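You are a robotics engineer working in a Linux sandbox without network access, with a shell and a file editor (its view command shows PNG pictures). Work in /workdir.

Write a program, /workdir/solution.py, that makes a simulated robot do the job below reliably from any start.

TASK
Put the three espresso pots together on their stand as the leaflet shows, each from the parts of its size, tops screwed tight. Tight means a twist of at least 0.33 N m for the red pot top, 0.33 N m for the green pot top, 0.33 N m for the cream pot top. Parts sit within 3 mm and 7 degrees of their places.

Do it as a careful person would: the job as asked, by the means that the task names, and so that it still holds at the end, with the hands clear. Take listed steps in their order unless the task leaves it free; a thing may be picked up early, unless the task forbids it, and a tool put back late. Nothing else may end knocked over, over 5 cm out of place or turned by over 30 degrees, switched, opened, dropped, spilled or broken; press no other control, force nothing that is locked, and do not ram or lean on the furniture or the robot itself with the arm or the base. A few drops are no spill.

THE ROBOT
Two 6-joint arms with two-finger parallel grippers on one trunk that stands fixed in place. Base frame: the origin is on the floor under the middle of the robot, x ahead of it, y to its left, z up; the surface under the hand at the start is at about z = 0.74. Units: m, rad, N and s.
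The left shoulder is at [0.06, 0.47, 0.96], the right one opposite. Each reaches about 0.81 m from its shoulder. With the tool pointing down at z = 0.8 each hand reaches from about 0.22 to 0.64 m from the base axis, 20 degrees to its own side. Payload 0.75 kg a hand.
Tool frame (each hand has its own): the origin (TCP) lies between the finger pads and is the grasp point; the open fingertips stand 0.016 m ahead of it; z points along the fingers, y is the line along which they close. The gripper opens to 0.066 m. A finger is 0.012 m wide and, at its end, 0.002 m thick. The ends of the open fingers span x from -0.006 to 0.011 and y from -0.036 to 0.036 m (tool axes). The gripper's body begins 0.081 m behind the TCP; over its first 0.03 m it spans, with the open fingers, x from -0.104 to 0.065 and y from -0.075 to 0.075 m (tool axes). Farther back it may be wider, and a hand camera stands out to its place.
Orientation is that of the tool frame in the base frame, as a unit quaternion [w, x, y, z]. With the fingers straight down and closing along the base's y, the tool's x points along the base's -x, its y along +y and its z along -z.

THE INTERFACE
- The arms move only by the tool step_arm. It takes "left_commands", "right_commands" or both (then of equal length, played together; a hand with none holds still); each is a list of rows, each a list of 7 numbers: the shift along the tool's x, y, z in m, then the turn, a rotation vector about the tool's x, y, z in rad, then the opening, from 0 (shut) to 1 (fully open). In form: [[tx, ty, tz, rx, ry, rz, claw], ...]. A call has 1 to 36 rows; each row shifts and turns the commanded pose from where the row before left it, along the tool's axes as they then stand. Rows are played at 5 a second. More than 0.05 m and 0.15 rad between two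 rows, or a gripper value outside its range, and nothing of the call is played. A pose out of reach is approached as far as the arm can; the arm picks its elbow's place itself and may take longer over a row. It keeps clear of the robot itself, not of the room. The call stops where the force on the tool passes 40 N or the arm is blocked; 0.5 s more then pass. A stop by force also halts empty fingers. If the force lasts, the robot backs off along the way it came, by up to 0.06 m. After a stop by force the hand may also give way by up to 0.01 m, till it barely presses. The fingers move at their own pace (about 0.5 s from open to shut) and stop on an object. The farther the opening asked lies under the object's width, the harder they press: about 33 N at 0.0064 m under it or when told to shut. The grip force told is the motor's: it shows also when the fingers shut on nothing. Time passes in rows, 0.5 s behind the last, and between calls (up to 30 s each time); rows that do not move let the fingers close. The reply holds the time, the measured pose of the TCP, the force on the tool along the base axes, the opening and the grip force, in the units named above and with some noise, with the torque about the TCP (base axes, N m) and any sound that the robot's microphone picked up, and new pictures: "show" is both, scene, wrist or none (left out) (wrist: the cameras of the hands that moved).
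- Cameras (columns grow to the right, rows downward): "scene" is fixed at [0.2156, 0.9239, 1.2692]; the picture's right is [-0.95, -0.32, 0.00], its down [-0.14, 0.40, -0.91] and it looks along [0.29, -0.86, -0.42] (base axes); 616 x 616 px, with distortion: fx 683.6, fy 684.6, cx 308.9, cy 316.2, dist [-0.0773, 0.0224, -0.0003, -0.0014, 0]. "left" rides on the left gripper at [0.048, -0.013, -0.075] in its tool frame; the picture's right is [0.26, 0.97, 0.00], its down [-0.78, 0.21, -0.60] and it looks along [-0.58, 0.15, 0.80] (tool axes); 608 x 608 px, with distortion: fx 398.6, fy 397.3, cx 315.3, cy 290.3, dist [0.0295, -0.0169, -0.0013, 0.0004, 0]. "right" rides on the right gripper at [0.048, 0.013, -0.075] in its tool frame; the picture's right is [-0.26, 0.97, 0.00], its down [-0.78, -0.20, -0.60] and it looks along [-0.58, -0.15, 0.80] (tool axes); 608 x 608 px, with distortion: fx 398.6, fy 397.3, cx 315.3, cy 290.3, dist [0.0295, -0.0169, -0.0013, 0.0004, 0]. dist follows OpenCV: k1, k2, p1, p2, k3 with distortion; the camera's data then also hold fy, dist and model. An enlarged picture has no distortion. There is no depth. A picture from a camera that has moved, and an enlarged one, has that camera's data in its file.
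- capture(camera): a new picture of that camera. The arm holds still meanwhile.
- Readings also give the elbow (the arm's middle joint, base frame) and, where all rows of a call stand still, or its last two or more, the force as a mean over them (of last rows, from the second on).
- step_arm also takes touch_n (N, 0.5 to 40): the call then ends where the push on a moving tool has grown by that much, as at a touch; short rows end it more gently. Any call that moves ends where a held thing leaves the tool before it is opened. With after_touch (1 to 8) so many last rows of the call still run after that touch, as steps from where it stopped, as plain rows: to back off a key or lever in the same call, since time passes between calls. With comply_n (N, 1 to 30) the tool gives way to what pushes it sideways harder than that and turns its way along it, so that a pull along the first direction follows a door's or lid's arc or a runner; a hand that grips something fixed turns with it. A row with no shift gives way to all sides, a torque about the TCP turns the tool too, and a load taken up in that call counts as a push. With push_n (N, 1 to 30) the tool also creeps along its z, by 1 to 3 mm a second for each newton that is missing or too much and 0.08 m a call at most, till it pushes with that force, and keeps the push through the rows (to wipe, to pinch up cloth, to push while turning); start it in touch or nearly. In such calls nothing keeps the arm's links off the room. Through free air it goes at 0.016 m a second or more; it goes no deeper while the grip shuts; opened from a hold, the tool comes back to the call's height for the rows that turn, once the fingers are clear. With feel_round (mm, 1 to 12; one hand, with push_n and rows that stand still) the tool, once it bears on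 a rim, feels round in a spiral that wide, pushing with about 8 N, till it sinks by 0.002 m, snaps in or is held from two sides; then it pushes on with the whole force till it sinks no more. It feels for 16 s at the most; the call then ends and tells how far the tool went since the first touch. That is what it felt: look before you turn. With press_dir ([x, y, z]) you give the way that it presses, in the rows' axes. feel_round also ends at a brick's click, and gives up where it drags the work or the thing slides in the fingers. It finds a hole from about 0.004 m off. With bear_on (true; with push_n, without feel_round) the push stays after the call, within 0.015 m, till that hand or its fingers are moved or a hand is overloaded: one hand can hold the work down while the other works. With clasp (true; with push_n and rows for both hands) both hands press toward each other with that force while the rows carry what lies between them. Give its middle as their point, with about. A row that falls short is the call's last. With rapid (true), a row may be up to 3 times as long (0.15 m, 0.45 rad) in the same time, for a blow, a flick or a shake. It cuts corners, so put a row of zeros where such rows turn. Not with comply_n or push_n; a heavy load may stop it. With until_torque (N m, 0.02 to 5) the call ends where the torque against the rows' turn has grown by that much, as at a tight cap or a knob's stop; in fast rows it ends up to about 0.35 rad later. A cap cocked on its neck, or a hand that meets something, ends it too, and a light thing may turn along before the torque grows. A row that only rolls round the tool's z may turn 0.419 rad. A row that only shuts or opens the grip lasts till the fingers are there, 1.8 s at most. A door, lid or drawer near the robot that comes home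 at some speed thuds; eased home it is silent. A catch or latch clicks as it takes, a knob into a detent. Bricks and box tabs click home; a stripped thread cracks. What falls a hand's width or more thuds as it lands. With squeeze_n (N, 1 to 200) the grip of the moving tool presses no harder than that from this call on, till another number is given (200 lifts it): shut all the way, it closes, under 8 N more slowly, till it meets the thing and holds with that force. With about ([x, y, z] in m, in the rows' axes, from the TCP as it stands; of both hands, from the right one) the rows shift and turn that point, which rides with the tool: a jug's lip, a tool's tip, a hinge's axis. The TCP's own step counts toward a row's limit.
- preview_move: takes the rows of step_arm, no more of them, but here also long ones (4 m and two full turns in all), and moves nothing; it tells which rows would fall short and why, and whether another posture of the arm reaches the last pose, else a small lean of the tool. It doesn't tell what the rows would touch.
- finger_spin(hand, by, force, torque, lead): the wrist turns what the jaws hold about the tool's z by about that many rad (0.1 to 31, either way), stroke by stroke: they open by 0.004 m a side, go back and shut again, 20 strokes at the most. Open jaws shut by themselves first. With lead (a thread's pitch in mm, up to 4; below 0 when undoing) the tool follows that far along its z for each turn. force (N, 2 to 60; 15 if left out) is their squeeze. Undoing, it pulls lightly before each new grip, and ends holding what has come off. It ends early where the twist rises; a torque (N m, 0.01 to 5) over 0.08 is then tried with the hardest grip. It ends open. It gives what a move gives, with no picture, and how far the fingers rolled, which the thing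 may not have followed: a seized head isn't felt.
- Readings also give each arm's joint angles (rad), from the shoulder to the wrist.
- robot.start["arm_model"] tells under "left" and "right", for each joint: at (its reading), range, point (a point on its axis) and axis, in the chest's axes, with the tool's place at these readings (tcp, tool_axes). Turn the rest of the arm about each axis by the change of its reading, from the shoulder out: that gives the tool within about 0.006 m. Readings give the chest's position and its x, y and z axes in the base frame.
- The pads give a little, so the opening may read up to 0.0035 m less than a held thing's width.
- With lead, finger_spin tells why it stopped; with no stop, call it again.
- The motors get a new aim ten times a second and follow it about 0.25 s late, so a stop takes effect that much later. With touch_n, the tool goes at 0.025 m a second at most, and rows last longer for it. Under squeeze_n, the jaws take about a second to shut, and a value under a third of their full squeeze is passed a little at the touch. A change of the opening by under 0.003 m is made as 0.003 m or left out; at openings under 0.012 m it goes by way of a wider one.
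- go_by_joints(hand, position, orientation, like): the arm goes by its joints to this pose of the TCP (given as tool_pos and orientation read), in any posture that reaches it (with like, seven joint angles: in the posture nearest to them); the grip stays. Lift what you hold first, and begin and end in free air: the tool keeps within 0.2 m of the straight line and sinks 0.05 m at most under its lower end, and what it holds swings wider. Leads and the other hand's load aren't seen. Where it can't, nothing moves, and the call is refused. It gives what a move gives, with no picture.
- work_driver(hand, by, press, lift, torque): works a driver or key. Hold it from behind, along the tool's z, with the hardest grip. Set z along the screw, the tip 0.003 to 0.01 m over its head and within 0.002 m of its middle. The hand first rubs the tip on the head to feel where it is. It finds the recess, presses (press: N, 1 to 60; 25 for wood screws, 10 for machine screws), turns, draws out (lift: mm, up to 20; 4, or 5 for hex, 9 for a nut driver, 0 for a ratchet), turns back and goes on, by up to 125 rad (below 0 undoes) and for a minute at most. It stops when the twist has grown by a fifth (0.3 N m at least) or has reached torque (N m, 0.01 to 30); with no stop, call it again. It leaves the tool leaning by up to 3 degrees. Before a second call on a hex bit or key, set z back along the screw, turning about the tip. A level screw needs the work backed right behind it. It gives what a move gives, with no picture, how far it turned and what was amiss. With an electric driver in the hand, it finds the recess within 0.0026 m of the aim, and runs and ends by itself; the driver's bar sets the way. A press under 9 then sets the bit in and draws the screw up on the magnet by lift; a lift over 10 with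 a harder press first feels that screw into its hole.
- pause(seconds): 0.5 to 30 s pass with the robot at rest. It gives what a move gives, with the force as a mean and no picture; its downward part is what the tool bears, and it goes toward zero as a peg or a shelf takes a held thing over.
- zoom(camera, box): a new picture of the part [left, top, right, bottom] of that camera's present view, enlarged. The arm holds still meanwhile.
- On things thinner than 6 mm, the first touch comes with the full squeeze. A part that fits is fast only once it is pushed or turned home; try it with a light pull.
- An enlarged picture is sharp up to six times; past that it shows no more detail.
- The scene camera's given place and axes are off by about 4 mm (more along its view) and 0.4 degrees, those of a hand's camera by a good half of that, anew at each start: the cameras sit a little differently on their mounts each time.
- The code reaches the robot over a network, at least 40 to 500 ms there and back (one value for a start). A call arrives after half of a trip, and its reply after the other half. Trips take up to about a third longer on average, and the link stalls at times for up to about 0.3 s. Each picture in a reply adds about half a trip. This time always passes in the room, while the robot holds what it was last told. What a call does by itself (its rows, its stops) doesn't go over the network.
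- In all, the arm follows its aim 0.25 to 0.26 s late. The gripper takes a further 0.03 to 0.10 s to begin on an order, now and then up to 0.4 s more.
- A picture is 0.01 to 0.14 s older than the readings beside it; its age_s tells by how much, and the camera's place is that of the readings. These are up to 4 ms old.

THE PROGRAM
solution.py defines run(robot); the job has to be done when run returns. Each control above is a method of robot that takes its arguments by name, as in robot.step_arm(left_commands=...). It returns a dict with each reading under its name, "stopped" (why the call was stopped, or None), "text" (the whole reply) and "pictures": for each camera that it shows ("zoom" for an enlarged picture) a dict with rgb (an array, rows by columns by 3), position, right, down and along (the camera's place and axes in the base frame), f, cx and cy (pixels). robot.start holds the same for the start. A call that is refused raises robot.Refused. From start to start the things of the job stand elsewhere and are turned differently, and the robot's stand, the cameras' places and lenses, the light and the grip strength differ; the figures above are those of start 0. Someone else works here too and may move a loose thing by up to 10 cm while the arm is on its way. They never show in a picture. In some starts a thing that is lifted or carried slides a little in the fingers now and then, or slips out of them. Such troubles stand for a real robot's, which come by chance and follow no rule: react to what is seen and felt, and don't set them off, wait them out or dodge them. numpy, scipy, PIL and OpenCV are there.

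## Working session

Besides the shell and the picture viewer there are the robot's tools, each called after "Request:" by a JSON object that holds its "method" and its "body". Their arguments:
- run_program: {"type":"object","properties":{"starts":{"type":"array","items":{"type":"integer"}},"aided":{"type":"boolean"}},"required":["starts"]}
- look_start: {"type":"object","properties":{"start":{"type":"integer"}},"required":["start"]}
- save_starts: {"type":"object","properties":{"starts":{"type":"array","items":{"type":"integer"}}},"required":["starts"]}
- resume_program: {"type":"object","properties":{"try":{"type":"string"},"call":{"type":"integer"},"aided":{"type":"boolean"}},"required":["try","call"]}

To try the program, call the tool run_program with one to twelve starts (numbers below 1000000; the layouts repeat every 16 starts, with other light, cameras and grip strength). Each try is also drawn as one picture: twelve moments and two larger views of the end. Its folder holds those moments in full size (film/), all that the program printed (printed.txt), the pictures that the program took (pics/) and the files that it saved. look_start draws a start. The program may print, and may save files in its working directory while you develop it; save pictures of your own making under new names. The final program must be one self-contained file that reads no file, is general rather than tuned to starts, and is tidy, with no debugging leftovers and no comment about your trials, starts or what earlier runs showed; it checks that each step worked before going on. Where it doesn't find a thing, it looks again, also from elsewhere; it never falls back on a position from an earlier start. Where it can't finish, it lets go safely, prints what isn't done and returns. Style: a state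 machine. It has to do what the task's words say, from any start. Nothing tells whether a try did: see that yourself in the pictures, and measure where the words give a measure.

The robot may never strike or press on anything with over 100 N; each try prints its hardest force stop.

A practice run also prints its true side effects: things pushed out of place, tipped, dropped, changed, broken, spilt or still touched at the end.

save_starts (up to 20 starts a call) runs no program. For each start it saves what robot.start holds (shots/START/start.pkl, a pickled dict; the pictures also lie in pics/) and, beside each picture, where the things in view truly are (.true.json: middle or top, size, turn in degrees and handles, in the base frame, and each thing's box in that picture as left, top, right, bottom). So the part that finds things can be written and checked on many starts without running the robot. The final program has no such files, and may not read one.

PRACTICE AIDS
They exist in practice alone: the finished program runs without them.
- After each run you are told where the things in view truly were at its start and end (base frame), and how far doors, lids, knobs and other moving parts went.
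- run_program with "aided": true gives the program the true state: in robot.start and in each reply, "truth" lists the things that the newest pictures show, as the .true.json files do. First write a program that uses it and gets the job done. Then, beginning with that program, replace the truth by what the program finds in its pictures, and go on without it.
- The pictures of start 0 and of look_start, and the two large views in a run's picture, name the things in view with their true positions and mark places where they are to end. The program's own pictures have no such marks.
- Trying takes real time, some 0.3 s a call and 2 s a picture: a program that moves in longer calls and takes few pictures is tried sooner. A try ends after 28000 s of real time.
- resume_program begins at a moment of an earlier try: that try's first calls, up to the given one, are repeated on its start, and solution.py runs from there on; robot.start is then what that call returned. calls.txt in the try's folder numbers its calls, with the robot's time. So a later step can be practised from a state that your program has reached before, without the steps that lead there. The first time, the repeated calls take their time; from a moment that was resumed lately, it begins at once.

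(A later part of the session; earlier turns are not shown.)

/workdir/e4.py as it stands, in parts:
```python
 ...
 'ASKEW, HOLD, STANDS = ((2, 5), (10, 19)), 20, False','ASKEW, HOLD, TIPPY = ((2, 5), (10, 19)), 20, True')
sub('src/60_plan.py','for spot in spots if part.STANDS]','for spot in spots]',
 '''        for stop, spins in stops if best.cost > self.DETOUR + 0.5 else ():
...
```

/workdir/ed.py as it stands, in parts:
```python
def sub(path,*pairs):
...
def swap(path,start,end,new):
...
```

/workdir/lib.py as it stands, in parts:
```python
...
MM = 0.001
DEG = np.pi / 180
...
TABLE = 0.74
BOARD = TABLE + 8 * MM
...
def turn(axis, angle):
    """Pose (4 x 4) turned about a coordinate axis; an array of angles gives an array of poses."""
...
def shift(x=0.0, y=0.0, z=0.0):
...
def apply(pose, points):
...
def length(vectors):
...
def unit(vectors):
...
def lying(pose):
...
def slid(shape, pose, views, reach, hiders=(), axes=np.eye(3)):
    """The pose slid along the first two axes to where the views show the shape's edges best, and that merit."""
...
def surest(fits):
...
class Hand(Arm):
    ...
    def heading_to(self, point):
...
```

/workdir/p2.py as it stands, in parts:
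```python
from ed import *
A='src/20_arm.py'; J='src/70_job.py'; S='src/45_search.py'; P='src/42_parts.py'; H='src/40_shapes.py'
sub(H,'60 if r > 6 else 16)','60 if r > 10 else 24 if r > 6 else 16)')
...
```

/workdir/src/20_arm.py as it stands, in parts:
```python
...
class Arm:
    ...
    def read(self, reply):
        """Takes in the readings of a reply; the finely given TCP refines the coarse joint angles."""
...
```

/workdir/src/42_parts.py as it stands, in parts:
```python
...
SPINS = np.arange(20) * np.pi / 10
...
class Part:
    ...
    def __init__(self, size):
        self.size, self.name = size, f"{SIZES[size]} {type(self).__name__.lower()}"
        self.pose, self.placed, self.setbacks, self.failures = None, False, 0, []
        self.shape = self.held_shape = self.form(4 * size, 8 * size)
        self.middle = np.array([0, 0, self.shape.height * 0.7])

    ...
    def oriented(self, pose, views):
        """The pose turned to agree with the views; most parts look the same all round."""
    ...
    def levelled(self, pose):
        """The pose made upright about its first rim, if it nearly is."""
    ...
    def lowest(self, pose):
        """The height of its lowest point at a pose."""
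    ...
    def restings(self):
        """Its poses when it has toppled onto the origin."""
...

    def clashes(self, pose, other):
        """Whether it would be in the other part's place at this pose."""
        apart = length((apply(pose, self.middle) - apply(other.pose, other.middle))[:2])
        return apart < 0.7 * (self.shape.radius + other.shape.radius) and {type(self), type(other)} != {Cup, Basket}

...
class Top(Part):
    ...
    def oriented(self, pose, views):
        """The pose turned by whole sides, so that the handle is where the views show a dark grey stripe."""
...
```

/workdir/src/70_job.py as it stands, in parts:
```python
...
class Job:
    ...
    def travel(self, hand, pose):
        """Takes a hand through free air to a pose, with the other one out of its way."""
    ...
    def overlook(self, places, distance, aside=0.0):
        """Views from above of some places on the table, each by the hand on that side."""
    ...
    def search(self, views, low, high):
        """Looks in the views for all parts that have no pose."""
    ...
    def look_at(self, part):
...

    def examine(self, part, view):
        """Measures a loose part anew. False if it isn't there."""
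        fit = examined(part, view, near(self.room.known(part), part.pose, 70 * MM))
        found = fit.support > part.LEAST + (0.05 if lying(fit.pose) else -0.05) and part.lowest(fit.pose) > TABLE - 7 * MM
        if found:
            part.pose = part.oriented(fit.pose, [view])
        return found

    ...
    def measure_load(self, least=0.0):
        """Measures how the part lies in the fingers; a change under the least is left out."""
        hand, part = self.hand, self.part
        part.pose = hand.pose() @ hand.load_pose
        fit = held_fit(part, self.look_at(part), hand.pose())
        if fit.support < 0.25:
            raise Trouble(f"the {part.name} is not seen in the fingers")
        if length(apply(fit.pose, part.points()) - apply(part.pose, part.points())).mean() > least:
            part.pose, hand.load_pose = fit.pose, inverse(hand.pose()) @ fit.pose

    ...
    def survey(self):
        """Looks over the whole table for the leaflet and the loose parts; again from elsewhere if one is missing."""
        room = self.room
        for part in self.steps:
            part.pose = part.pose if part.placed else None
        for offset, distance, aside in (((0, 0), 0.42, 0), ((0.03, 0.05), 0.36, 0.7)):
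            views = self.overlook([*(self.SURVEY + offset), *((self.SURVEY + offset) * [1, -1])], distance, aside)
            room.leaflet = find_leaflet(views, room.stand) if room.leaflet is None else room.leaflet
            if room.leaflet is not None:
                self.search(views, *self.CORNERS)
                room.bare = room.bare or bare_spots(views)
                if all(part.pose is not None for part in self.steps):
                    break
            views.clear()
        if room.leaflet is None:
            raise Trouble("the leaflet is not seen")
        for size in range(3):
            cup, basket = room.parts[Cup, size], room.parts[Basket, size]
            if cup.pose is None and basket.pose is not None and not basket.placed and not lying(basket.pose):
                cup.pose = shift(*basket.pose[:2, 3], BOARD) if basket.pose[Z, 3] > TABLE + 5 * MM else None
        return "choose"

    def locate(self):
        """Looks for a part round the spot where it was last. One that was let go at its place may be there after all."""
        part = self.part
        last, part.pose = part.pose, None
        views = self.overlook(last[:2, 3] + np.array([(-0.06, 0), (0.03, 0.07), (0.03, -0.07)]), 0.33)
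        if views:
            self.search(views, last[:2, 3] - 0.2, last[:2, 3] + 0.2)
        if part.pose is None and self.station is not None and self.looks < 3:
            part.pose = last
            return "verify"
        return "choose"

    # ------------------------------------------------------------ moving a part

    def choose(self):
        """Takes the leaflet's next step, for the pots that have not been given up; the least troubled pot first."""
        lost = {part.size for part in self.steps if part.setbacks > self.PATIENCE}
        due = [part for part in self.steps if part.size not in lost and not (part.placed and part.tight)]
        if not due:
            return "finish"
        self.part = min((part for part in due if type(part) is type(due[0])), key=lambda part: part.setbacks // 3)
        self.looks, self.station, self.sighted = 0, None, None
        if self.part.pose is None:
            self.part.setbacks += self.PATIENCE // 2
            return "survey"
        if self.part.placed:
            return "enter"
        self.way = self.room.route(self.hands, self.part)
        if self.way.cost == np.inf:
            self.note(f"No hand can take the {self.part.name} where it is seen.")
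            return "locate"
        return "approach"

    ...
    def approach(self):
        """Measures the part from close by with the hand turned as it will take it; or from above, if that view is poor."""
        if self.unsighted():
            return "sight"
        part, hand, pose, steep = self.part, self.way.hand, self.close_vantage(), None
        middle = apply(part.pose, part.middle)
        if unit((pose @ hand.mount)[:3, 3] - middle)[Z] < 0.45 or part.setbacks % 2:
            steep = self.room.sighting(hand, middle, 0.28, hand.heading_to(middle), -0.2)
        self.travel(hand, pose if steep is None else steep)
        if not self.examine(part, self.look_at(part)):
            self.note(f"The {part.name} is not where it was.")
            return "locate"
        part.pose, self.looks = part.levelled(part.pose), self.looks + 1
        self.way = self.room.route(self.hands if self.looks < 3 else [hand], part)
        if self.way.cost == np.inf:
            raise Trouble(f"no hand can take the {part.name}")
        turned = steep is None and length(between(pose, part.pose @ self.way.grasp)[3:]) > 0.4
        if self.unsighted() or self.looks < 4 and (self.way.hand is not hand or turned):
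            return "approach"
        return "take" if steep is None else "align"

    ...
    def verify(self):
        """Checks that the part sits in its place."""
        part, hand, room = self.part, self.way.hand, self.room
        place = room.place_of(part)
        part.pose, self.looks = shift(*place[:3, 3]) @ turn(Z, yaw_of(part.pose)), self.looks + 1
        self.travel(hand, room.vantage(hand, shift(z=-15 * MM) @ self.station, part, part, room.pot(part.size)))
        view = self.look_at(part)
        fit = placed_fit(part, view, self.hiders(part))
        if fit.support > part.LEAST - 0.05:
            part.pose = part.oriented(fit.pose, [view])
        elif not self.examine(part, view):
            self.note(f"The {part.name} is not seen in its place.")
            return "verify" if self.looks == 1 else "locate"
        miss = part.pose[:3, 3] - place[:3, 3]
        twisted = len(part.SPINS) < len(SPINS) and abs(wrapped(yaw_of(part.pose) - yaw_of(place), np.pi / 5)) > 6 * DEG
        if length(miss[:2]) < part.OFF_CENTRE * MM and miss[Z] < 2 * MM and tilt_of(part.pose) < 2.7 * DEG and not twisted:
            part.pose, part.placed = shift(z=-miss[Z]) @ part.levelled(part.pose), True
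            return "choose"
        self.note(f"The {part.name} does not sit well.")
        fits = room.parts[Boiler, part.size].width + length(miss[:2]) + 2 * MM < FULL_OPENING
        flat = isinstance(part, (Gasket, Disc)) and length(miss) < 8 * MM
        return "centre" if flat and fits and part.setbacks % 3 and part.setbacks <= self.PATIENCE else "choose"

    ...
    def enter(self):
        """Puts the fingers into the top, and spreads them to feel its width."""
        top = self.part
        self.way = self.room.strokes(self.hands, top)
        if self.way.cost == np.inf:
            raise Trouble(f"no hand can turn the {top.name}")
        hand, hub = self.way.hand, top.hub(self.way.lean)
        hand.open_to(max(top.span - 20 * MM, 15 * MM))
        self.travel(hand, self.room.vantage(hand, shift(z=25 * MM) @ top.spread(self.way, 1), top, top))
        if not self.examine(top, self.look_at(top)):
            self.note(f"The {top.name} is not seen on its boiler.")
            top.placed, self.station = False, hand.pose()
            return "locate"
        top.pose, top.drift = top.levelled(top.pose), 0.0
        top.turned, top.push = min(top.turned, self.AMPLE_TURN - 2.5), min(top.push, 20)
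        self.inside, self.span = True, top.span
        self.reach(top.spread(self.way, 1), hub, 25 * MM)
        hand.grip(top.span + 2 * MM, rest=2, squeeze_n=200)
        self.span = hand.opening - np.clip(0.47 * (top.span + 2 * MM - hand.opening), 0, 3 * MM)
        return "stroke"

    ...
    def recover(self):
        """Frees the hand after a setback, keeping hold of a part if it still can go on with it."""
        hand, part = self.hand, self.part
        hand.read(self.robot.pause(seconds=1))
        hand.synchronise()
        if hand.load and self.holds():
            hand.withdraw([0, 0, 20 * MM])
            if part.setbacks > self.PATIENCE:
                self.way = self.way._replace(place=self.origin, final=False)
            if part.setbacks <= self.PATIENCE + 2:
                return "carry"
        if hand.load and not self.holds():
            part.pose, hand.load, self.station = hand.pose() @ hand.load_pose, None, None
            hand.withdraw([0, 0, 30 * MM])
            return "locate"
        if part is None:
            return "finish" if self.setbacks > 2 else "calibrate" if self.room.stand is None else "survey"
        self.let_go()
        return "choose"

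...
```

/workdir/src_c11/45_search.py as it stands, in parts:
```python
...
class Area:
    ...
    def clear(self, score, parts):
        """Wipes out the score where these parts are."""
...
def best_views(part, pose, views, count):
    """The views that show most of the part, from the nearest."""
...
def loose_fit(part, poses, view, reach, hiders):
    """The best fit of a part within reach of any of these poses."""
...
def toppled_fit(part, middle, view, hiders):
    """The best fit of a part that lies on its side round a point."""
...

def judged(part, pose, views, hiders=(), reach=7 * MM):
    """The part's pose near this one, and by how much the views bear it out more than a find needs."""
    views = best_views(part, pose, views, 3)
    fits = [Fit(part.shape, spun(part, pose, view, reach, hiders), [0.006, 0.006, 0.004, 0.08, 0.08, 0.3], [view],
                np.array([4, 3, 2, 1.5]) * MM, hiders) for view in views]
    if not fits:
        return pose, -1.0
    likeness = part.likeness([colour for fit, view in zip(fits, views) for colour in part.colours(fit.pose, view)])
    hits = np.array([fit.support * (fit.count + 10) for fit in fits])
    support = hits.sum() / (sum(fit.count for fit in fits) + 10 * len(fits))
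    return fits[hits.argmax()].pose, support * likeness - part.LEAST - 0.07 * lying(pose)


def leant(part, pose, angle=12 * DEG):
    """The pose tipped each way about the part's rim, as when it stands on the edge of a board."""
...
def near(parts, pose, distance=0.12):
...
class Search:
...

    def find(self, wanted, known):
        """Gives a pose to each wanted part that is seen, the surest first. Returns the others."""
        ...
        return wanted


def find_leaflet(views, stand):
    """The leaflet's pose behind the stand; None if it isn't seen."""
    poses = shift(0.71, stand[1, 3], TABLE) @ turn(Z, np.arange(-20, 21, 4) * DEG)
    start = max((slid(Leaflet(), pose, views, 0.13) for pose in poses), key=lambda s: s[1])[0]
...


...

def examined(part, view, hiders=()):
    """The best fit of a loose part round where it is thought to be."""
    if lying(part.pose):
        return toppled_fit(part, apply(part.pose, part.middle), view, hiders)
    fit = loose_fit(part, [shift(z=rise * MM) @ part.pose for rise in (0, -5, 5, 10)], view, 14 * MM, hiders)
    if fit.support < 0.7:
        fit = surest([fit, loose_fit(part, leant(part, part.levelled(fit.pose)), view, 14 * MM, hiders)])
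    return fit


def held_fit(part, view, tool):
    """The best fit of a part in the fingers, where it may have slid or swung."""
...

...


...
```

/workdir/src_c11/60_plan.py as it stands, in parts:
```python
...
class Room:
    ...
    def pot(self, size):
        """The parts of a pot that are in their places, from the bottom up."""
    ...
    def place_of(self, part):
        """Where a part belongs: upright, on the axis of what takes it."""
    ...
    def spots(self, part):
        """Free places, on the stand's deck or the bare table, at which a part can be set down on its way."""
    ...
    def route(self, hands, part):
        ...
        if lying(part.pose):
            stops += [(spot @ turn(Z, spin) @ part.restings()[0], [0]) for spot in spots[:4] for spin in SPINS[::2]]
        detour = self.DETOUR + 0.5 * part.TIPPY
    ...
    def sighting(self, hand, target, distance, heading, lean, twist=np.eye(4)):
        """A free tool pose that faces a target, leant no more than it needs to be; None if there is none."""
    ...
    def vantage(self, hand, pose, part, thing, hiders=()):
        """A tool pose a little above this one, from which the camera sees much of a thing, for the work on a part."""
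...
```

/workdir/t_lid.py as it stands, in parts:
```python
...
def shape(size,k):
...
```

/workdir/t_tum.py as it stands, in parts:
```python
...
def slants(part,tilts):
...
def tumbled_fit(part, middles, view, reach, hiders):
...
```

View /workdir/v/a.png

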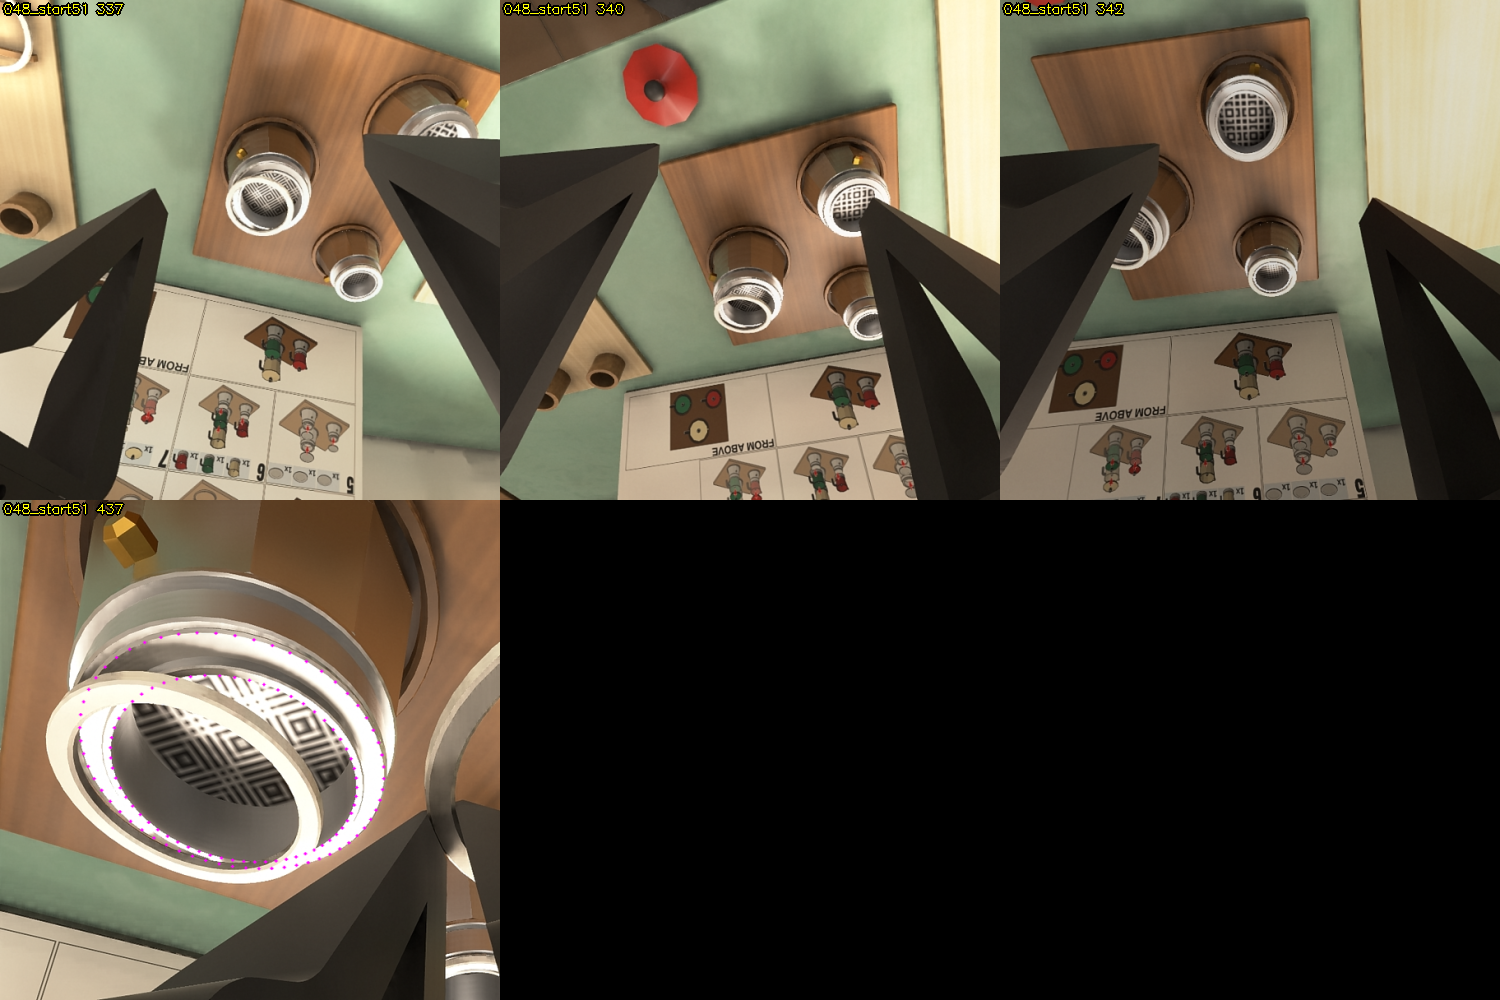

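```bash
cd /workdir; cat > p3.py <<'E'
from ed import *
A='src/20_arm.py'; J='src/70_job.py'; S='src/45_search.py'; P='src/42_parts.py'; H='src/40_shapes.py'; L='src/60_plan.py'
sub(P,'''        self.pose, self.placed, self.setbacks, self.failures = None, False, 0, []
''','''        self.pose, self.lost_at, self.placed, self.setbacks, self.failures = None, None, False, 0, []
''')
sub(P,'''    def clashes(self, pose, other):''','''    def slants(self):
        """Its poses at all the slants that it may have after a fall, with its middle at the origin."""
        tilts = (0, 14, 28, 45) + (66, 86, 106, 130, 155, 180) * bool(self.TOPPLED)
        return [turn(Z, heading) @ turn(Y, tilt) @ turn(Z, -heading) @ shift(*-self.middle) for tilt in np.array(tilts) * DEG
                for heading in np.linspace(0, 2 * np.pi, int(18 * np.sin(tilt)) + 1, endpoint=False)]

    def rim(self, pose):
        return apply(pose, [0, 0, self.shape.rims[0][1] * MM])

    def overlies(self, pose, other):
        """Whether it would lie on top of the other part at this pose, and not so evenly as to be mistaken for it."""
        offset = self.rim(pose) - other.rim(other.pose)
        return offset[Z] > -3 * MM and length(offset) > 5 * MM

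    def clashes(self, pose, other):''')
sub(S,'''def judged(''','''def tumbled_fit(part, place, levels, view, reach, hiders):
    """The best fit of a part that rests at any slant on one of these levels, round a place."""
    poses = [shift(*place, level - part.lowest(slant)) @ slant for level in levels for slant in part.slants()]
    finds = sorted((slid(part.shape, pose, [view], reach) for pose in poses), key=lambda find: -find[1])
    return loose_fit(part, [pose for pose, _ in finds[:8]], view, 4 * MM, hiders)


def judged(''')
swap(S,'    def find(self, wanted, known):','\n\ndef find_leaflet','''    def tumbled(self, part, known):
        """Finds of the part at any slant, also on and against other things, round where it was lost."""
        finds = []
        for offset in sorted(itertools.product((-0.055, 0, 0.055), repeat=2), key=length) if part.lost_at is not None else ():
            place = part.lost_at[:2] + offset
            hosts = near(known, shift(*place), 75 * MM)
            tops = {round(host.rim(host.pose)[Z] / 0.02) * 0.02 - 5 * MM for host in hosts}
            levels = [BOARD] + sorted(top for top in tops if top > BOARD + 15 * MM)[-2:]
            for view in best_views(part, shift(*place, levels[-1]), self.views, 2):
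                pose, merit = judged(part, tumbled_fit(part, place, levels, view, 30 * MM, hosts).pose, self.views, hosts)
                if all(part.overlies(pose, other) for other in known if part.clashes(pose, other)):
                    finds.append((pose, merit))
            if any(merit > 0.15 for _, merit in finds):
                break
        return finds

    def find(self, wanted, known):
        """Gives a pose to each wanted part that is seen, the surest first."""
        wanted, known = list(wanted), list(known)
        for method in (self.standing, self.toppled, self.tumbled):
            finds = [(merit, part, pose) for part in wanted for pose, merit in method(part, known)]
            for merit, part, pose in sorted(finds, key=lambda find: -find[0]):
                free = method == self.tumbled or not any(part.clashes(pose, other) for other in known)
                if merit > 0 and part in wanted and free:
                    part.pose = part.oriented(part.levelled(pose), best_views(part, pose, self.views, 3))
                    wanted.remove(part)
                    known.append(part)
''')
swap(S,'def examined(','def held_fit(','''def examined(part, view, hiders=()):
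    """The best fit of a loose part round where it is thought to be."""
    fits = [loose_fit(part, [shift(z=rise * MM) @ part.pose for rise in (0, -5, 5, 10)], view, 14 * MM, hiders)]
    if lying(part.pose) and part.TOPPLED:
        fits.append(toppled_fit(part, apply(part.pose, part.middle), view, hiders))
    elif fits[0].support < 0.7:
        fits.append(loose_fit(part, leant(part, part.levelled(fits[0].pose)), view, 14 * MM, hiders))
    return surest(fits)


''')
sub(L,'''            stops += [(spot @ turn(Z, spin) @ part.restings()[0], [0]) for spot in spots[:4] for spin in SPINS[::2]]''',
'''            stops += [(spot @ turn(Z, spin) @ resting, [0])
                      for spot in spots[:4] for spin in SPINS[::2] for resting in part.restings()[:1]]''')
sub(J,'''        found = fit.support > part.LEAST + (0.05 if lying(fit.pose) else -0.05) and part.lowest(fit.pose) > TABLE - 7 * MM
''','''        perched = part.lowest(fit.pose) > TABLE + 25 * MM and not part.placed
        least = part.LEAST + (0.05 if lying(fit.pose) else -0.1 if perched else -0.05)
        found = fit.support > least and part.lowest(fit.pose) > TABLE - 7 * MM
''')
sub(J,'''        for part in self.steps:
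            part.pose = part.pose if part.placed else None
''','''        before = {part: part.pose for part in self.steps if not part.placed}
        for part in before:
            part.pose = None
''')
sub(J,'''            views.clear()
        if room.leaflet is None:''','''            views.clear()
        for part, pose in before.items():
            part.pose = pose if part.pose is None else part.pose
        if room.leaflet is None:''')
swap(J,'    def locate(self):','    # ------------------------------------------------------------ moving a part','''    def locate(self):
        """Looks for a part round the spot where it was last. One that was lost at its place may sit there after all."""
        part, place = self.part, self.room.place_of(self.part)
        part.lost_at, part.pose = apply(part.pose, part.middle), None
        offsets = np.array([(-0.06, 0), (0.03, 0.07), (0.03, -0.07)]) @ turn(Z, part.setbacks)[:2, :2]
        views = self.overlook(part.lost_at[:2] + offsets, 0.33)
        if views:
            self.search(views, part.lost_at[:2] - 0.2, part.lost_at[:2] + 0.2)
        if part.pose is None and length((part.lost_at - place[:3, 3])[:2]) < 35 * MM and self.looks < 3:
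            part.pose, self.station = place, None
            return "verify"
        return "choose"

''')
sub(J,'''key=lambda part: part.setbacks // 3)''','''
                        key=lambda part: (part.pose is not None, part.setbacks // 3))''')
sub(J,'''if type(part) is type(due[0])), \n''','''if type(part) is type(due[0])),\n''')
sub(J,'''"""Takes the leaflet's next step, for the pots that have not been given up; the least troubled pot first."""''','''"""Takes the leaflet's next step, for the pots not given up: a missing part first, else the least troubled one."""''')
sub(J,'''        self.travel(hand, room.vantage(hand, shift(z=-15 * MM) @ self.station, part, part, room.pot(part.size)))
        view = self.look_at(part)
''','''        pose = self.overhead(hand, part) if self.station is None or self.looks > 1 else None
        if pose is None:
            station = hand.pose() if self.station is None else self.station
            pose = room.vantage(hand, shift(z=-15 * MM) @ station, part, part, room.pot(part.size))
        self.travel(hand, pose)
        view = self.look_at(part)
''')
sub(J,'''    def examine(self, part, view):''','''    def overhead(self, hand, part):
        """A tool pose for a steep look at a part; None if the hand has none."""
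        middle = apply(part.pose, part.middle)
        return self.room.sighting(hand, middle, 0.28, hand.heading_to(middle), -0.2)

    def examine(self, part, view):''')
sub(J,'''        middle = apply(part.pose, part.middle)
        if unit((pose @ hand.mount)[:3, 3] - middle)[Z] < 0.45 or part.setbacks % 2:
            steep = self.room.sighting(hand, middle, 0.28, hand.heading_to(middle), -0.2)
''','''        if unit((pose @ hand.mount)[:3, 3] - apply(part.pose, part.middle))[Z] < 0.45 or part.setbacks % 2:
            steep = self.overhead(hand, part)
''')
sub(J,'''            top.placed, self.station = False, hand.pose()
''','''            top.placed, self.looks = False, 0
''')
sub(J,'''            part.pose, hand.load, self.station = hand.pose() @ hand.load_pose, None, None
''','''            part.pose, hand.load, self.looks = hand.pose(lately) @ hand.load_pose, None, 0
''')
sub(J,'''        hand, part = self.hand, self.part
        hand.read(self.robot.pause(seconds=1))''','''        hand, part, lately = self.hand, self.part, self.hand.lately
        hand.read(self.robot.pause(seconds=1))''')
E
python3 p3.py; ./build.sh dev.py; grep -n "lately" src/*; grep -n "\.find(" *.py src/* | grep -v "^lib\|^solution" | head
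```

```text
src/20_arm.py:34:        self.aim, self.lately = self.q.copy(), self.q
src/20_arm.py:124:            self.lately = aims[max(length(aims - self.q).argmin() - 3, 0)]
src/70_job.py:473:        hand, part, lately = self.hand, self.part, self.hand.lately
src/70_job.py:483:            part.pose, hand.load, self.looks = hand.pose(lately) @ hand.load_pose, None, 0
e1.py:133: '''        Search(views, area).find(wanted, self.room.known())
e1.py:134:''','''        Search(views, area).find(wanted, self.room.known())
t_find.py:8:    miss=Search(V,Area(np.array([.255,-.72]),np.array([.86,.66]))).find(parts,[])
t_mem.py:9:print([p.name for p in S.find(parts,[])]); m('found')
t_sv.py:25:    Search(V,Area(*Job.CORNERS)).find(parts,[]); out=[]
src/70_job.py:76:        Search(views, area).find(wanted, self.room.known())
```

```bash
cd /workdir; ls; wc src/*; cat build.sh
```

```text
__pycache__
an.py
bias.py
both.sh
build.sh
cal2.py
cal3.pkl
cal3.py
ck.py
dev.py
devlib.py
dry.py
dv.py
e1.py
e2.py
e3.py
e4.py
e5.py
e_hook.py
e_top.py
ed.py
exp.py
expl.py
fing.py
fitstand.py
fo.py
fs2.py
hy.py
kin.py
lag.pkl
lag0.py
lag1.py
lag2.py
leans.py
lib.py
ly.pkl
m0.py
mock.py
mon.sh
mont.py
p1.py
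p2.py
p3.py
pics
quant.py
runs
shapefit.py
shots
shp.py
side.py
solution.py
src
src_c10
src_c11
src_c7
src_c9
st.py
st2.py
stand0.pkl
stand1.pkl
start0
stiff.py
sv.py
t_a.py
t_ang.py
t_bas.py
t_bas2.py
t_cov.py
t_cup.py
t_dbg.py
t_find.py
t_g.py
t_gz.py
t_han.py
t_leaf.py
t_lid.py
t_ly.py
t_ly2.py
t_ly3.py
t_mem.py
t_mint.py
t_mos.py
t_no.py
t_plan.py
t_rank.py
t_ring.py
t_s43.py
t_show.py
t_stand.py
t_str.py
t_sv.py
t_sv2.py
t_sv3.py
t_top.py
t_tum.py
t_ver.py
t_ver2.py
t_wall.py
t_why.py
th.py
tp.pkl
tp.py
tp2.py
tq.py
truth.py
v
vis.py
zs.py
    88    320   2273 src/10_base.py
   252   1586  12932 src/20_arm.py
   184   1201   9466 src/30_vision.py
   143   1005   7207 src/40_shapes.py
   263   2084  14188 src/42_parts.py
   310   2354  17976 src/45_search.py
   107    597   5193 src/50_hand.py
   190   1519  11906 src/60_plan.py
   504   2984  26240 src/70_job.py
  2041  13650 107381 total
#!/bin/bash
# build.sh [extra files]: solution.py = src/* + extras
cd /workdir; cat src/*.py "$@" > solution.py; cat src/*.py > lib.py; python3 -m py_compile solution.py
```

```bash
cd /workdir; cat src/10_base* src/20_arm*
```

```text
import itertools
from collections import namedtuple

import cv2
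import numpy as np
from scipy import fft, special
from scipy.spatial.transform import Rotation

MM = 0.001
DEG = np.pi / 180
X, Y, Z = 0, 1, 2
TABLE = 0.74
BOARD = TABLE + 8 * MM


class Trouble(Exception):
    """A step did not have the outcome that it should have."""


# ---------------------------------------------------------------- geometry

def turn(axis, angle):
    """Pose (4 x 4) turned about a coordinate axis; an array of angles gives an array of poses."""
    angle = np.asarray(angle, float)
    pose = np.zeros(angle.shape + (4, 4)) + np.eye(4)
    i, j = (axis + 1) % 3, (axis + 2) % 3
    pose[..., i, i] = pose[..., j, j] = np.cos(angle)
    pose[..., j, i] = np.sin(angle)
    pose[..., i, j] = -np.sin(angle)
    return pose


def shift(x=0.0, y=0.0, z=0.0):
    pose = np.eye(4)
    pose[:3, 3] = x, y, z
    return pose


def nudged(pose, step):
    """The pose shifted by step[:3] and turned about its own origin by step[3:], in the outer axes."""
    result = pose.copy()
    result[:3, 3] += step[:3]
    result[:3, :3] = cv2.Rodrigues(np.array(step[3:6], float))[0] @ pose[:3, :3]
    return result


def between(first, second):
    """The step that nudges the first pose into the second."""
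    twist = Rotation.from_matrix(second[:3, :3] @ first[:3, :3].T).as_rotvec()
    return np.r_[second[:3, 3] - first[:3, 3], twist]


def inverse(pose):
    return np.linalg.inv(pose)


def apply(pose, points):
    return np.asarray(points) @ np.swapaxes(pose[..., :3, :3], -1, -2) + (
        pose[..., None, :3, 3] if pose.ndim > 2 else pose[:3, 3])


def length(vectors):
    return np.linalg.norm(vectors, axis=-1)


def unit(vectors):
    return vectors / (length(vectors)[..., None] + 1e-12)


def wrapped(angle, period=2 * np.pi):
    return (angle + period / 2) % period - period / 2


def tilt_of(pose):
    return np.arccos(np.clip(pose[2, 2], -1, 1))


def lying(pose):
    return tilt_of(pose) > 45 * DEG


def yaw_of(pose):
    return np.arctan2(pose[1, 0] - pose[0, 1], pose[0, 0] + pose[1, 1])


def tool_down(heading, lean=0.0):
    """Tool pose with the fingers down, leant toward the heading and closing across it."""
    return turn(Z, heading) @ turn(Y, np.pi - lean)


# ---------------------------------------------------------------- the arms

UPPER_ARM, FOREARM, HAND, ELBOW_BEND = 0.3059, 0.3001, 0.1998, 0.196
FULL_OPENING = 66 * MM
REAL_JOINTS = [0, 1, 3, 4, 5, 6]
JOINT_RANGE = np.array([[-3.0, -1.7, 0.5, -2.95, 0.17, -3.0], [3.0, 1.205, 3.0, 2.95, 2.14, 3.0]])
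LAG = np.array([[-2, 0, -7, -1, -5, -2], [2, 6, 1, 1, -1, 2]]) * 1e-3
SHOULDER_LAG_PER_LEVER = np.array([-0.09, -0.025])
STIFFNESS = np.array([170, 275, 280, 75, 75, 14.0])
STEP_DOUBT = np.array([1.2, 1.5, 2.5, 2, 2.5, 3]) * 1e-3
REVERSAL_DOUBT = np.array([1.6, 9, 4, 2.2, 3.2, 3.5]) * 1e-3


class Arm:
    """Kinematics of one arm, and moves that allow for the sag and friction of its soft joints.

    Joint vectors are as the motors read them. Poses are true ones: they include the joint
    offsets, the flex and the base's misplacement that the calibration has found.
    """

    def __init__(self, robot, side):
        self.robot, self.side = robot, side
        self.mirror = -1 if side == "left" else 1
        self.signs = np.array([self.mirror, 1, 1, self.mirror, 1, self.mirror])
        start = robot.start
        self.shoulder = np.add(start["arm_model"][side]["point"][1], start["chest position"])
        self.offsets, self.flex, self.base = np.zeros(6), np.zeros(6), np.eye(4)
        self.trim = np.zeros(6)
        self.rising = np.ones(6, bool)
        self.claw = 1.0
        self.read(start)
        self.aim, self.lately = self.q.copy(), self.q
        tool = self.frames(self.q)[5]
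        self.mount = inverse(tool) @ camera_pose(start["pictures"][side])

    def frames(self, q):
        """The frame of each joint; the last is the tool's."""
        q = np.asarray(q)
        waist = shift(*self.shoulder) @ turn(Z, q[..., 0])
        upper = waist @ turn(Y, q[..., 1] + ELBOW_BEND)
        fore = upper @ shift(z=UPPER_ARM) @ turn(Y, q[..., 2] - ELBOW_BEND)
        roll = fore @ shift(z=FOREARM) @ turn(Z, q[..., 3])
        wrist = roll @ turn(Y, q[..., 4])
        return waist, upper, fore, roll, wrist, wrist @ shift(z=HAND) @ turn(Z, q[..., 5])

    def jacobian(self, q, point=(0, 0, 0)):
        """Motion of a point of the tool, and the tool's turn, per radian of each joint."""
        frames = self.frames(q)
        tip = (frames[5] @ shift(*point))[..., :3, 3]
        axes = np.stack([f[..., :3, k] for f, k in zip(frames, (Z, Y, Y, Z, Y, Z))], -2)
        levers = tip[..., None, :] - np.stack([f[..., :3, 3] for f in frames], -2)
        return np.swapaxes(np.concatenate([np.cross(axes, levers), axes], -1), -1, -2)

    def levers(self, q):
        return -self.jacobian(q)[..., 2, :]

    def pose(self, q=None):
        q = self.q if q is None else q
        return self.base @ self.frames(q + self.offsets + self.flex * self.levers(q))[5]

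    def solve(self, pose):
        """Joint angles of an ideal arm for a tool pose; NaN where it is out of reach."""
        wrist = pose[..., :3, 3] - HAND * pose[..., :3, 2] - self.shoulder
        waist = np.arctan2(wrist[..., 1], wrist[..., 0])
        out, up = np.hypot(wrist[..., 0], wrist[..., 1]), wrist[..., 2]
        cosine = (out ** 2 + up ** 2 - UPPER_ARM ** 2 - FOREARM ** 2) / (2 * UPPER_ARM * FOREARM)
        bend = np.arccos(np.where(np.abs(cosine) < 1, cosine, np.nan))
        upper = np.arctan2(out, up) - np.arctan2(FOREARM * np.sin(bend), UPPER_ARM + FOREARM * np.cos(bend))
        m = turn(Y, -upper - bend) @ turn(Z, -waist) @ pose
        return np.stack([waist, upper - ELBOW_BEND, bend + ELBOW_BEND,
                         np.arctan2(m[..., 1, 2], m[..., 0, 2]), np.arccos(np.clip(m[..., 2, 2], -1, 1)),
                         np.arctan2(m[..., 2, 1], -m[..., 2, 0])], -1)

    def joints(self, pose):
        """The readings at which the tool truly has this pose."""
        q = self.solve(inverse(self.base) @ pose) - self.offsets
        return q - self.flex * self.levers(q)

    def margin(self, q):
        """How far joint vectors stay within the usable range; negative if they do not."""
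        return np.nan_to_num(np.minimum(q - JOINT_RANGE[0], JOINT_RANGE[1] - q).min(-1), nan=-1.0)

    def read(self, reply):
        """Takes in the readings of a reply; the finely given TCP refines the coarse joint angles."""
        q = np.array(reply[self.side + "_joint angles"])[REAL_JOINTS] * self.signs
        slope = self.jacobian(q)[:3]
        miss = reply[self.side + "_tool_pos"] - self.frames(q)[5][:3, 3]
        self.q = q + slope.T @ np.linalg.solve(slope @ slope.T + 0.03 * np.eye(3), miss)
        self.opening, self.force = reply[self.side + "_opening"], length(reply[self.side + "_force"])
        self.twist = reply[self.side + "_wrist_torque"][Z]
        self.reply = reply
        return reply

    def lag(self, q, rising):
        """How far the command has to lead the joints while each of them rises or falls."""
        lag = np.where(rising, LAG[1], LAG[0])
        lag[1] += SHOULDER_LAG_PER_LEVER[int(rising[1])] * self.levers(q)[1]
        return lag

    def at_ease(self):
        """The command that keeps the arm where it is without a push."""
        return self.q + (self.lag(self.q, np.ones(6, bool)) + self.lag(self.q, np.zeros(6, bool))) / 2

    def rows(self, aims, claw):
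        """Rows for step_arm that take the commanded pose through these joint vectors."""
        rows = []
        poses = self.frames(np.vstack([self.aim, aims]))[5]
        for last, pose in zip(poses, poses[1:]):
            step = between(last, pose)
            count = int(max(length(step[:3]) / 0.049, length(step[3:]) / 0.148)) + 1
            for k in range(count):
                axes = nudged(last, step * k / count)[:3, :3]
                rows.append([*(step[:3] @ axes / count), *(step[3:] @ axes / count), claw])
        self.aim = np.array(aims[-1])
        return np.array(rows).tolist()

    def send(self, aims, **options):
        rows = self.rows(aims, self.claw)
        for first in range(0, len(rows), 36):
            command = {self.side + "_commands": rows[first:first + 36]}
            reply = self.read(self.robot.step_arm(**command, **options))
            self.lately = aims[max(length(aims - self.q).argmin() - 3, 0)]
            if reply["stopped"]:
                self.aim, self.trim, self.rising[1] = self.q.copy(), np.zeros(6), True
                raise Trouble(f"the {self.side} arm was stopped: {reply['stopped']}")
        return reply

    def synchronise(self):
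        """Makes the commanded pose known again by sending the arm to where it already is."""
        self.aim = self.at_ease()
        pose = self.frames(self.aim)[5]
        x, y, z, w = Rotation.from_matrix(pose[:3, :3]).as_quat()
        self.read(self.robot.go_by_joints(hand=self.side, position=pose[:3, 3].tolist(), orientation=[w, x, y, z],
                                          like=self.reply[self.side + "_joint angles"]))

    def paced(self, path, speed):
        """One joint vector a row along the path, with a gentle start and end."""
        poses = self.frames(path)[5]
        turned = length(np.diff(poses[:, :3, :3], axis=0).reshape(-1, 9)) / np.sqrt(2)
        cost = np.max([length(np.diff(poses[:, :3, 3], axis=0)) / 0.04, turned / 0.125,
                       np.abs(np.diff(path, axis=0)).max(1) / 0.2], axis=0) / speed
        cost = np.r_[0, np.cumsum(cost + 1e-9)]
        count = int(np.ceil(cost[-1] + 1.4))
        steps = np.minimum(np.minimum(np.arange(count), np.arange(count)[::-1]) + 1.0, 2.5)
        moments = np.cumsum(steps) / steps.sum() * cost[-1]
        return np.stack([np.interp(moments, cost, column) for column in path.T], 1)

    def order(self, q, point=(0, 0, 0), push=0):
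        """The command that holds the arm at q while a point of the tool pushes down with so many newtons."""
        return q + self.lag(q, self.rising) + self.trim - push * self.jacobian(q, point)[Z] / STIFFNESS

    def follow(self, path, speed=1.0, rest=0, point=(0, 0, 0), push=0):
        """Moves along a path of joint vectors. After a rest in free air, the lag that is left trims the next move."""
        if self.margin(path[1:]).min() < -0.04:
            raise Trouble(f"a pose is out of the {self.side} arm's reach")
        points = self.paced(path, speed)
        aims = []
        for step, q in zip(np.diff(np.vstack([path[0], points]), axis=0), points):
            self.rising = np.where(np.abs(step) > 3e-4, step > 0, self.rising)
            self.trim = self.trim * np.exp(-np.abs(step).max() / 0.2)
            aims.append(self.order(q, point, push))
        self.send(aims + aims[-1:] * rest)
        if rest and not push:
            self.learn_trim()

    def press(self, q, point, pushes, opening):
        """Stays at q, sets the fingers, and pushes down with each force in turn."""
        self.open_to(opening)
        self.send([self.order(q, point, push) for push in pushes])

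    def learn_trim(self):
        self.trim = np.clip(self.aim - self.q - self.lag(self.q, self.rising), -0.025, 0.025)

    def straight(self, *poses):
        """Joint path along straight lines from the present pose through the poses."""
        corners = [self.pose(), *poses]
        return self.joints(np.array([corners[0]] + [
            nudged(a, between(a, b) * share) for a, b in zip(corners, corners[1:]) for share in np.linspace(0.1, 1, 10)]))

    def glide(self, *poses, **options):
        self.follow(self.straight(*poses), **options)

    def withdraw(self, step, speed=0.4):
        """Shifts the tool by a step, or as much of it as the arm can."""
        path = self.straight(shift(*step) @ self.pose())
        able = np.cumprod(self.margin(path[1:]) > -0.04).sum()
        if able:
            self.follow(path[:able + 1], speed)

    def miss(self, pose, point):
        """The step that takes a point of the tool to where this pose has it."""
        return between(self.pose() @ shift(*point), pose @ shift(*point))

    def inch(self, step, point, scale):
        """A small step of a point of the tool, by the joints that are the least likely to stick or jump."""
        slope, wanted = self.jacobian(self.q, point) / scale[:, None], step / scale
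        best, least = np.zeros(6), np.inf
        for chosen in map(np.array, itertools.product((False, True), repeat=6)):
            if chosen.any():
                change = np.zeros(6)
                change[chosen] = np.linalg.lstsq(slope[:, chosen], wanted, rcond=None)[0]
                doubt = np.where((change > 0) == self.rising, STEP_DOUBT, REVERSAL_DOUBT) + 0.1 * np.abs(change)
                cost = np.sum((wanted - slope @ change) ** 2) + 0.5 * np.sum((doubt * length(slope.T))[chosen] ** 2)
                if cost < least:
                    best, least = change, cost
        rising = np.where(best != 0, best > 0, self.rising)
        aim = self.aim + best + self.lag(self.q, rising) - self.lag(self.q, self.rising)
        self.rising = rising
        self.send([aim])

    def settle(self, pose, point=(0, 0, 0), across=0.4 * MM, along=0.7 * MM, tries=8, lifting=True):
        """Inches through free air until a point of the tool is where this pose has it; less strictly with each try."""
        scale = np.array([across, across, along, 0.025, 0.025, 0.05])
        for count in range(tries + 1):
            miss = self.miss(pose, point)
            miss[Z] = miss[Z] if lifting else min(miss[Z], 1 * MM)
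            close = abs(miss[Z]) < along and max(length(miss[:2]) / across, *np.abs(miss / scale)[3:]) < 1 + 0.06 * count
            if close or count == tries:
                self.learn_trim()
                return close
            self.inch(miss, point, scale)

    def sink(self, pose, point, stride=3 * MM):
        """Lowers a point of the tool straight toward its place, and ends its push. False if it is held up on the way."""
        scale = np.array([0.4 * MM, 0.4 * MM, 1 * MM, 0.03, 0.03, 0.06])
        owed = 0.0
        while True:
            miss = self.miss(pose, point)
            if miss[Z] > -0.5 * MM or owed > (6.5 if miss[Z] < -2 * MM else 2.5) * MM:
                break
            step = min(stride, 1 * MM - miss[Z])
            self.inch(np.r_[miss[:2], -step, miss[3:]], point, scale)
            owed = max(0.0, 0.9 * owed + step - (self.miss(pose, point)[Z] - miss[Z]))
        if owed > 1.5 * MM:
            self.send([self.at_ease()])
        return self.miss(pose, point)[Z] > -4.2 * MM

    def open_to(self, opening):
        """Sets the opening that the fingers take with the next move."""
        self.claw = float(np.clip(opening / FULL_OPENING, 0, 1))

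    def grip(self, opening, rest=0, **options):
        self.open_to(opening)
        return self.send([self.aim] * (1 + rest), **options)


def camera_pose(picture):
    pose = shift(*picture["position"])
    pose[:3, :3] = Rotation.from_matrix(np.array([picture[k] for k in ("right", "down", "along")]).T).as_matrix()
    return pose
```

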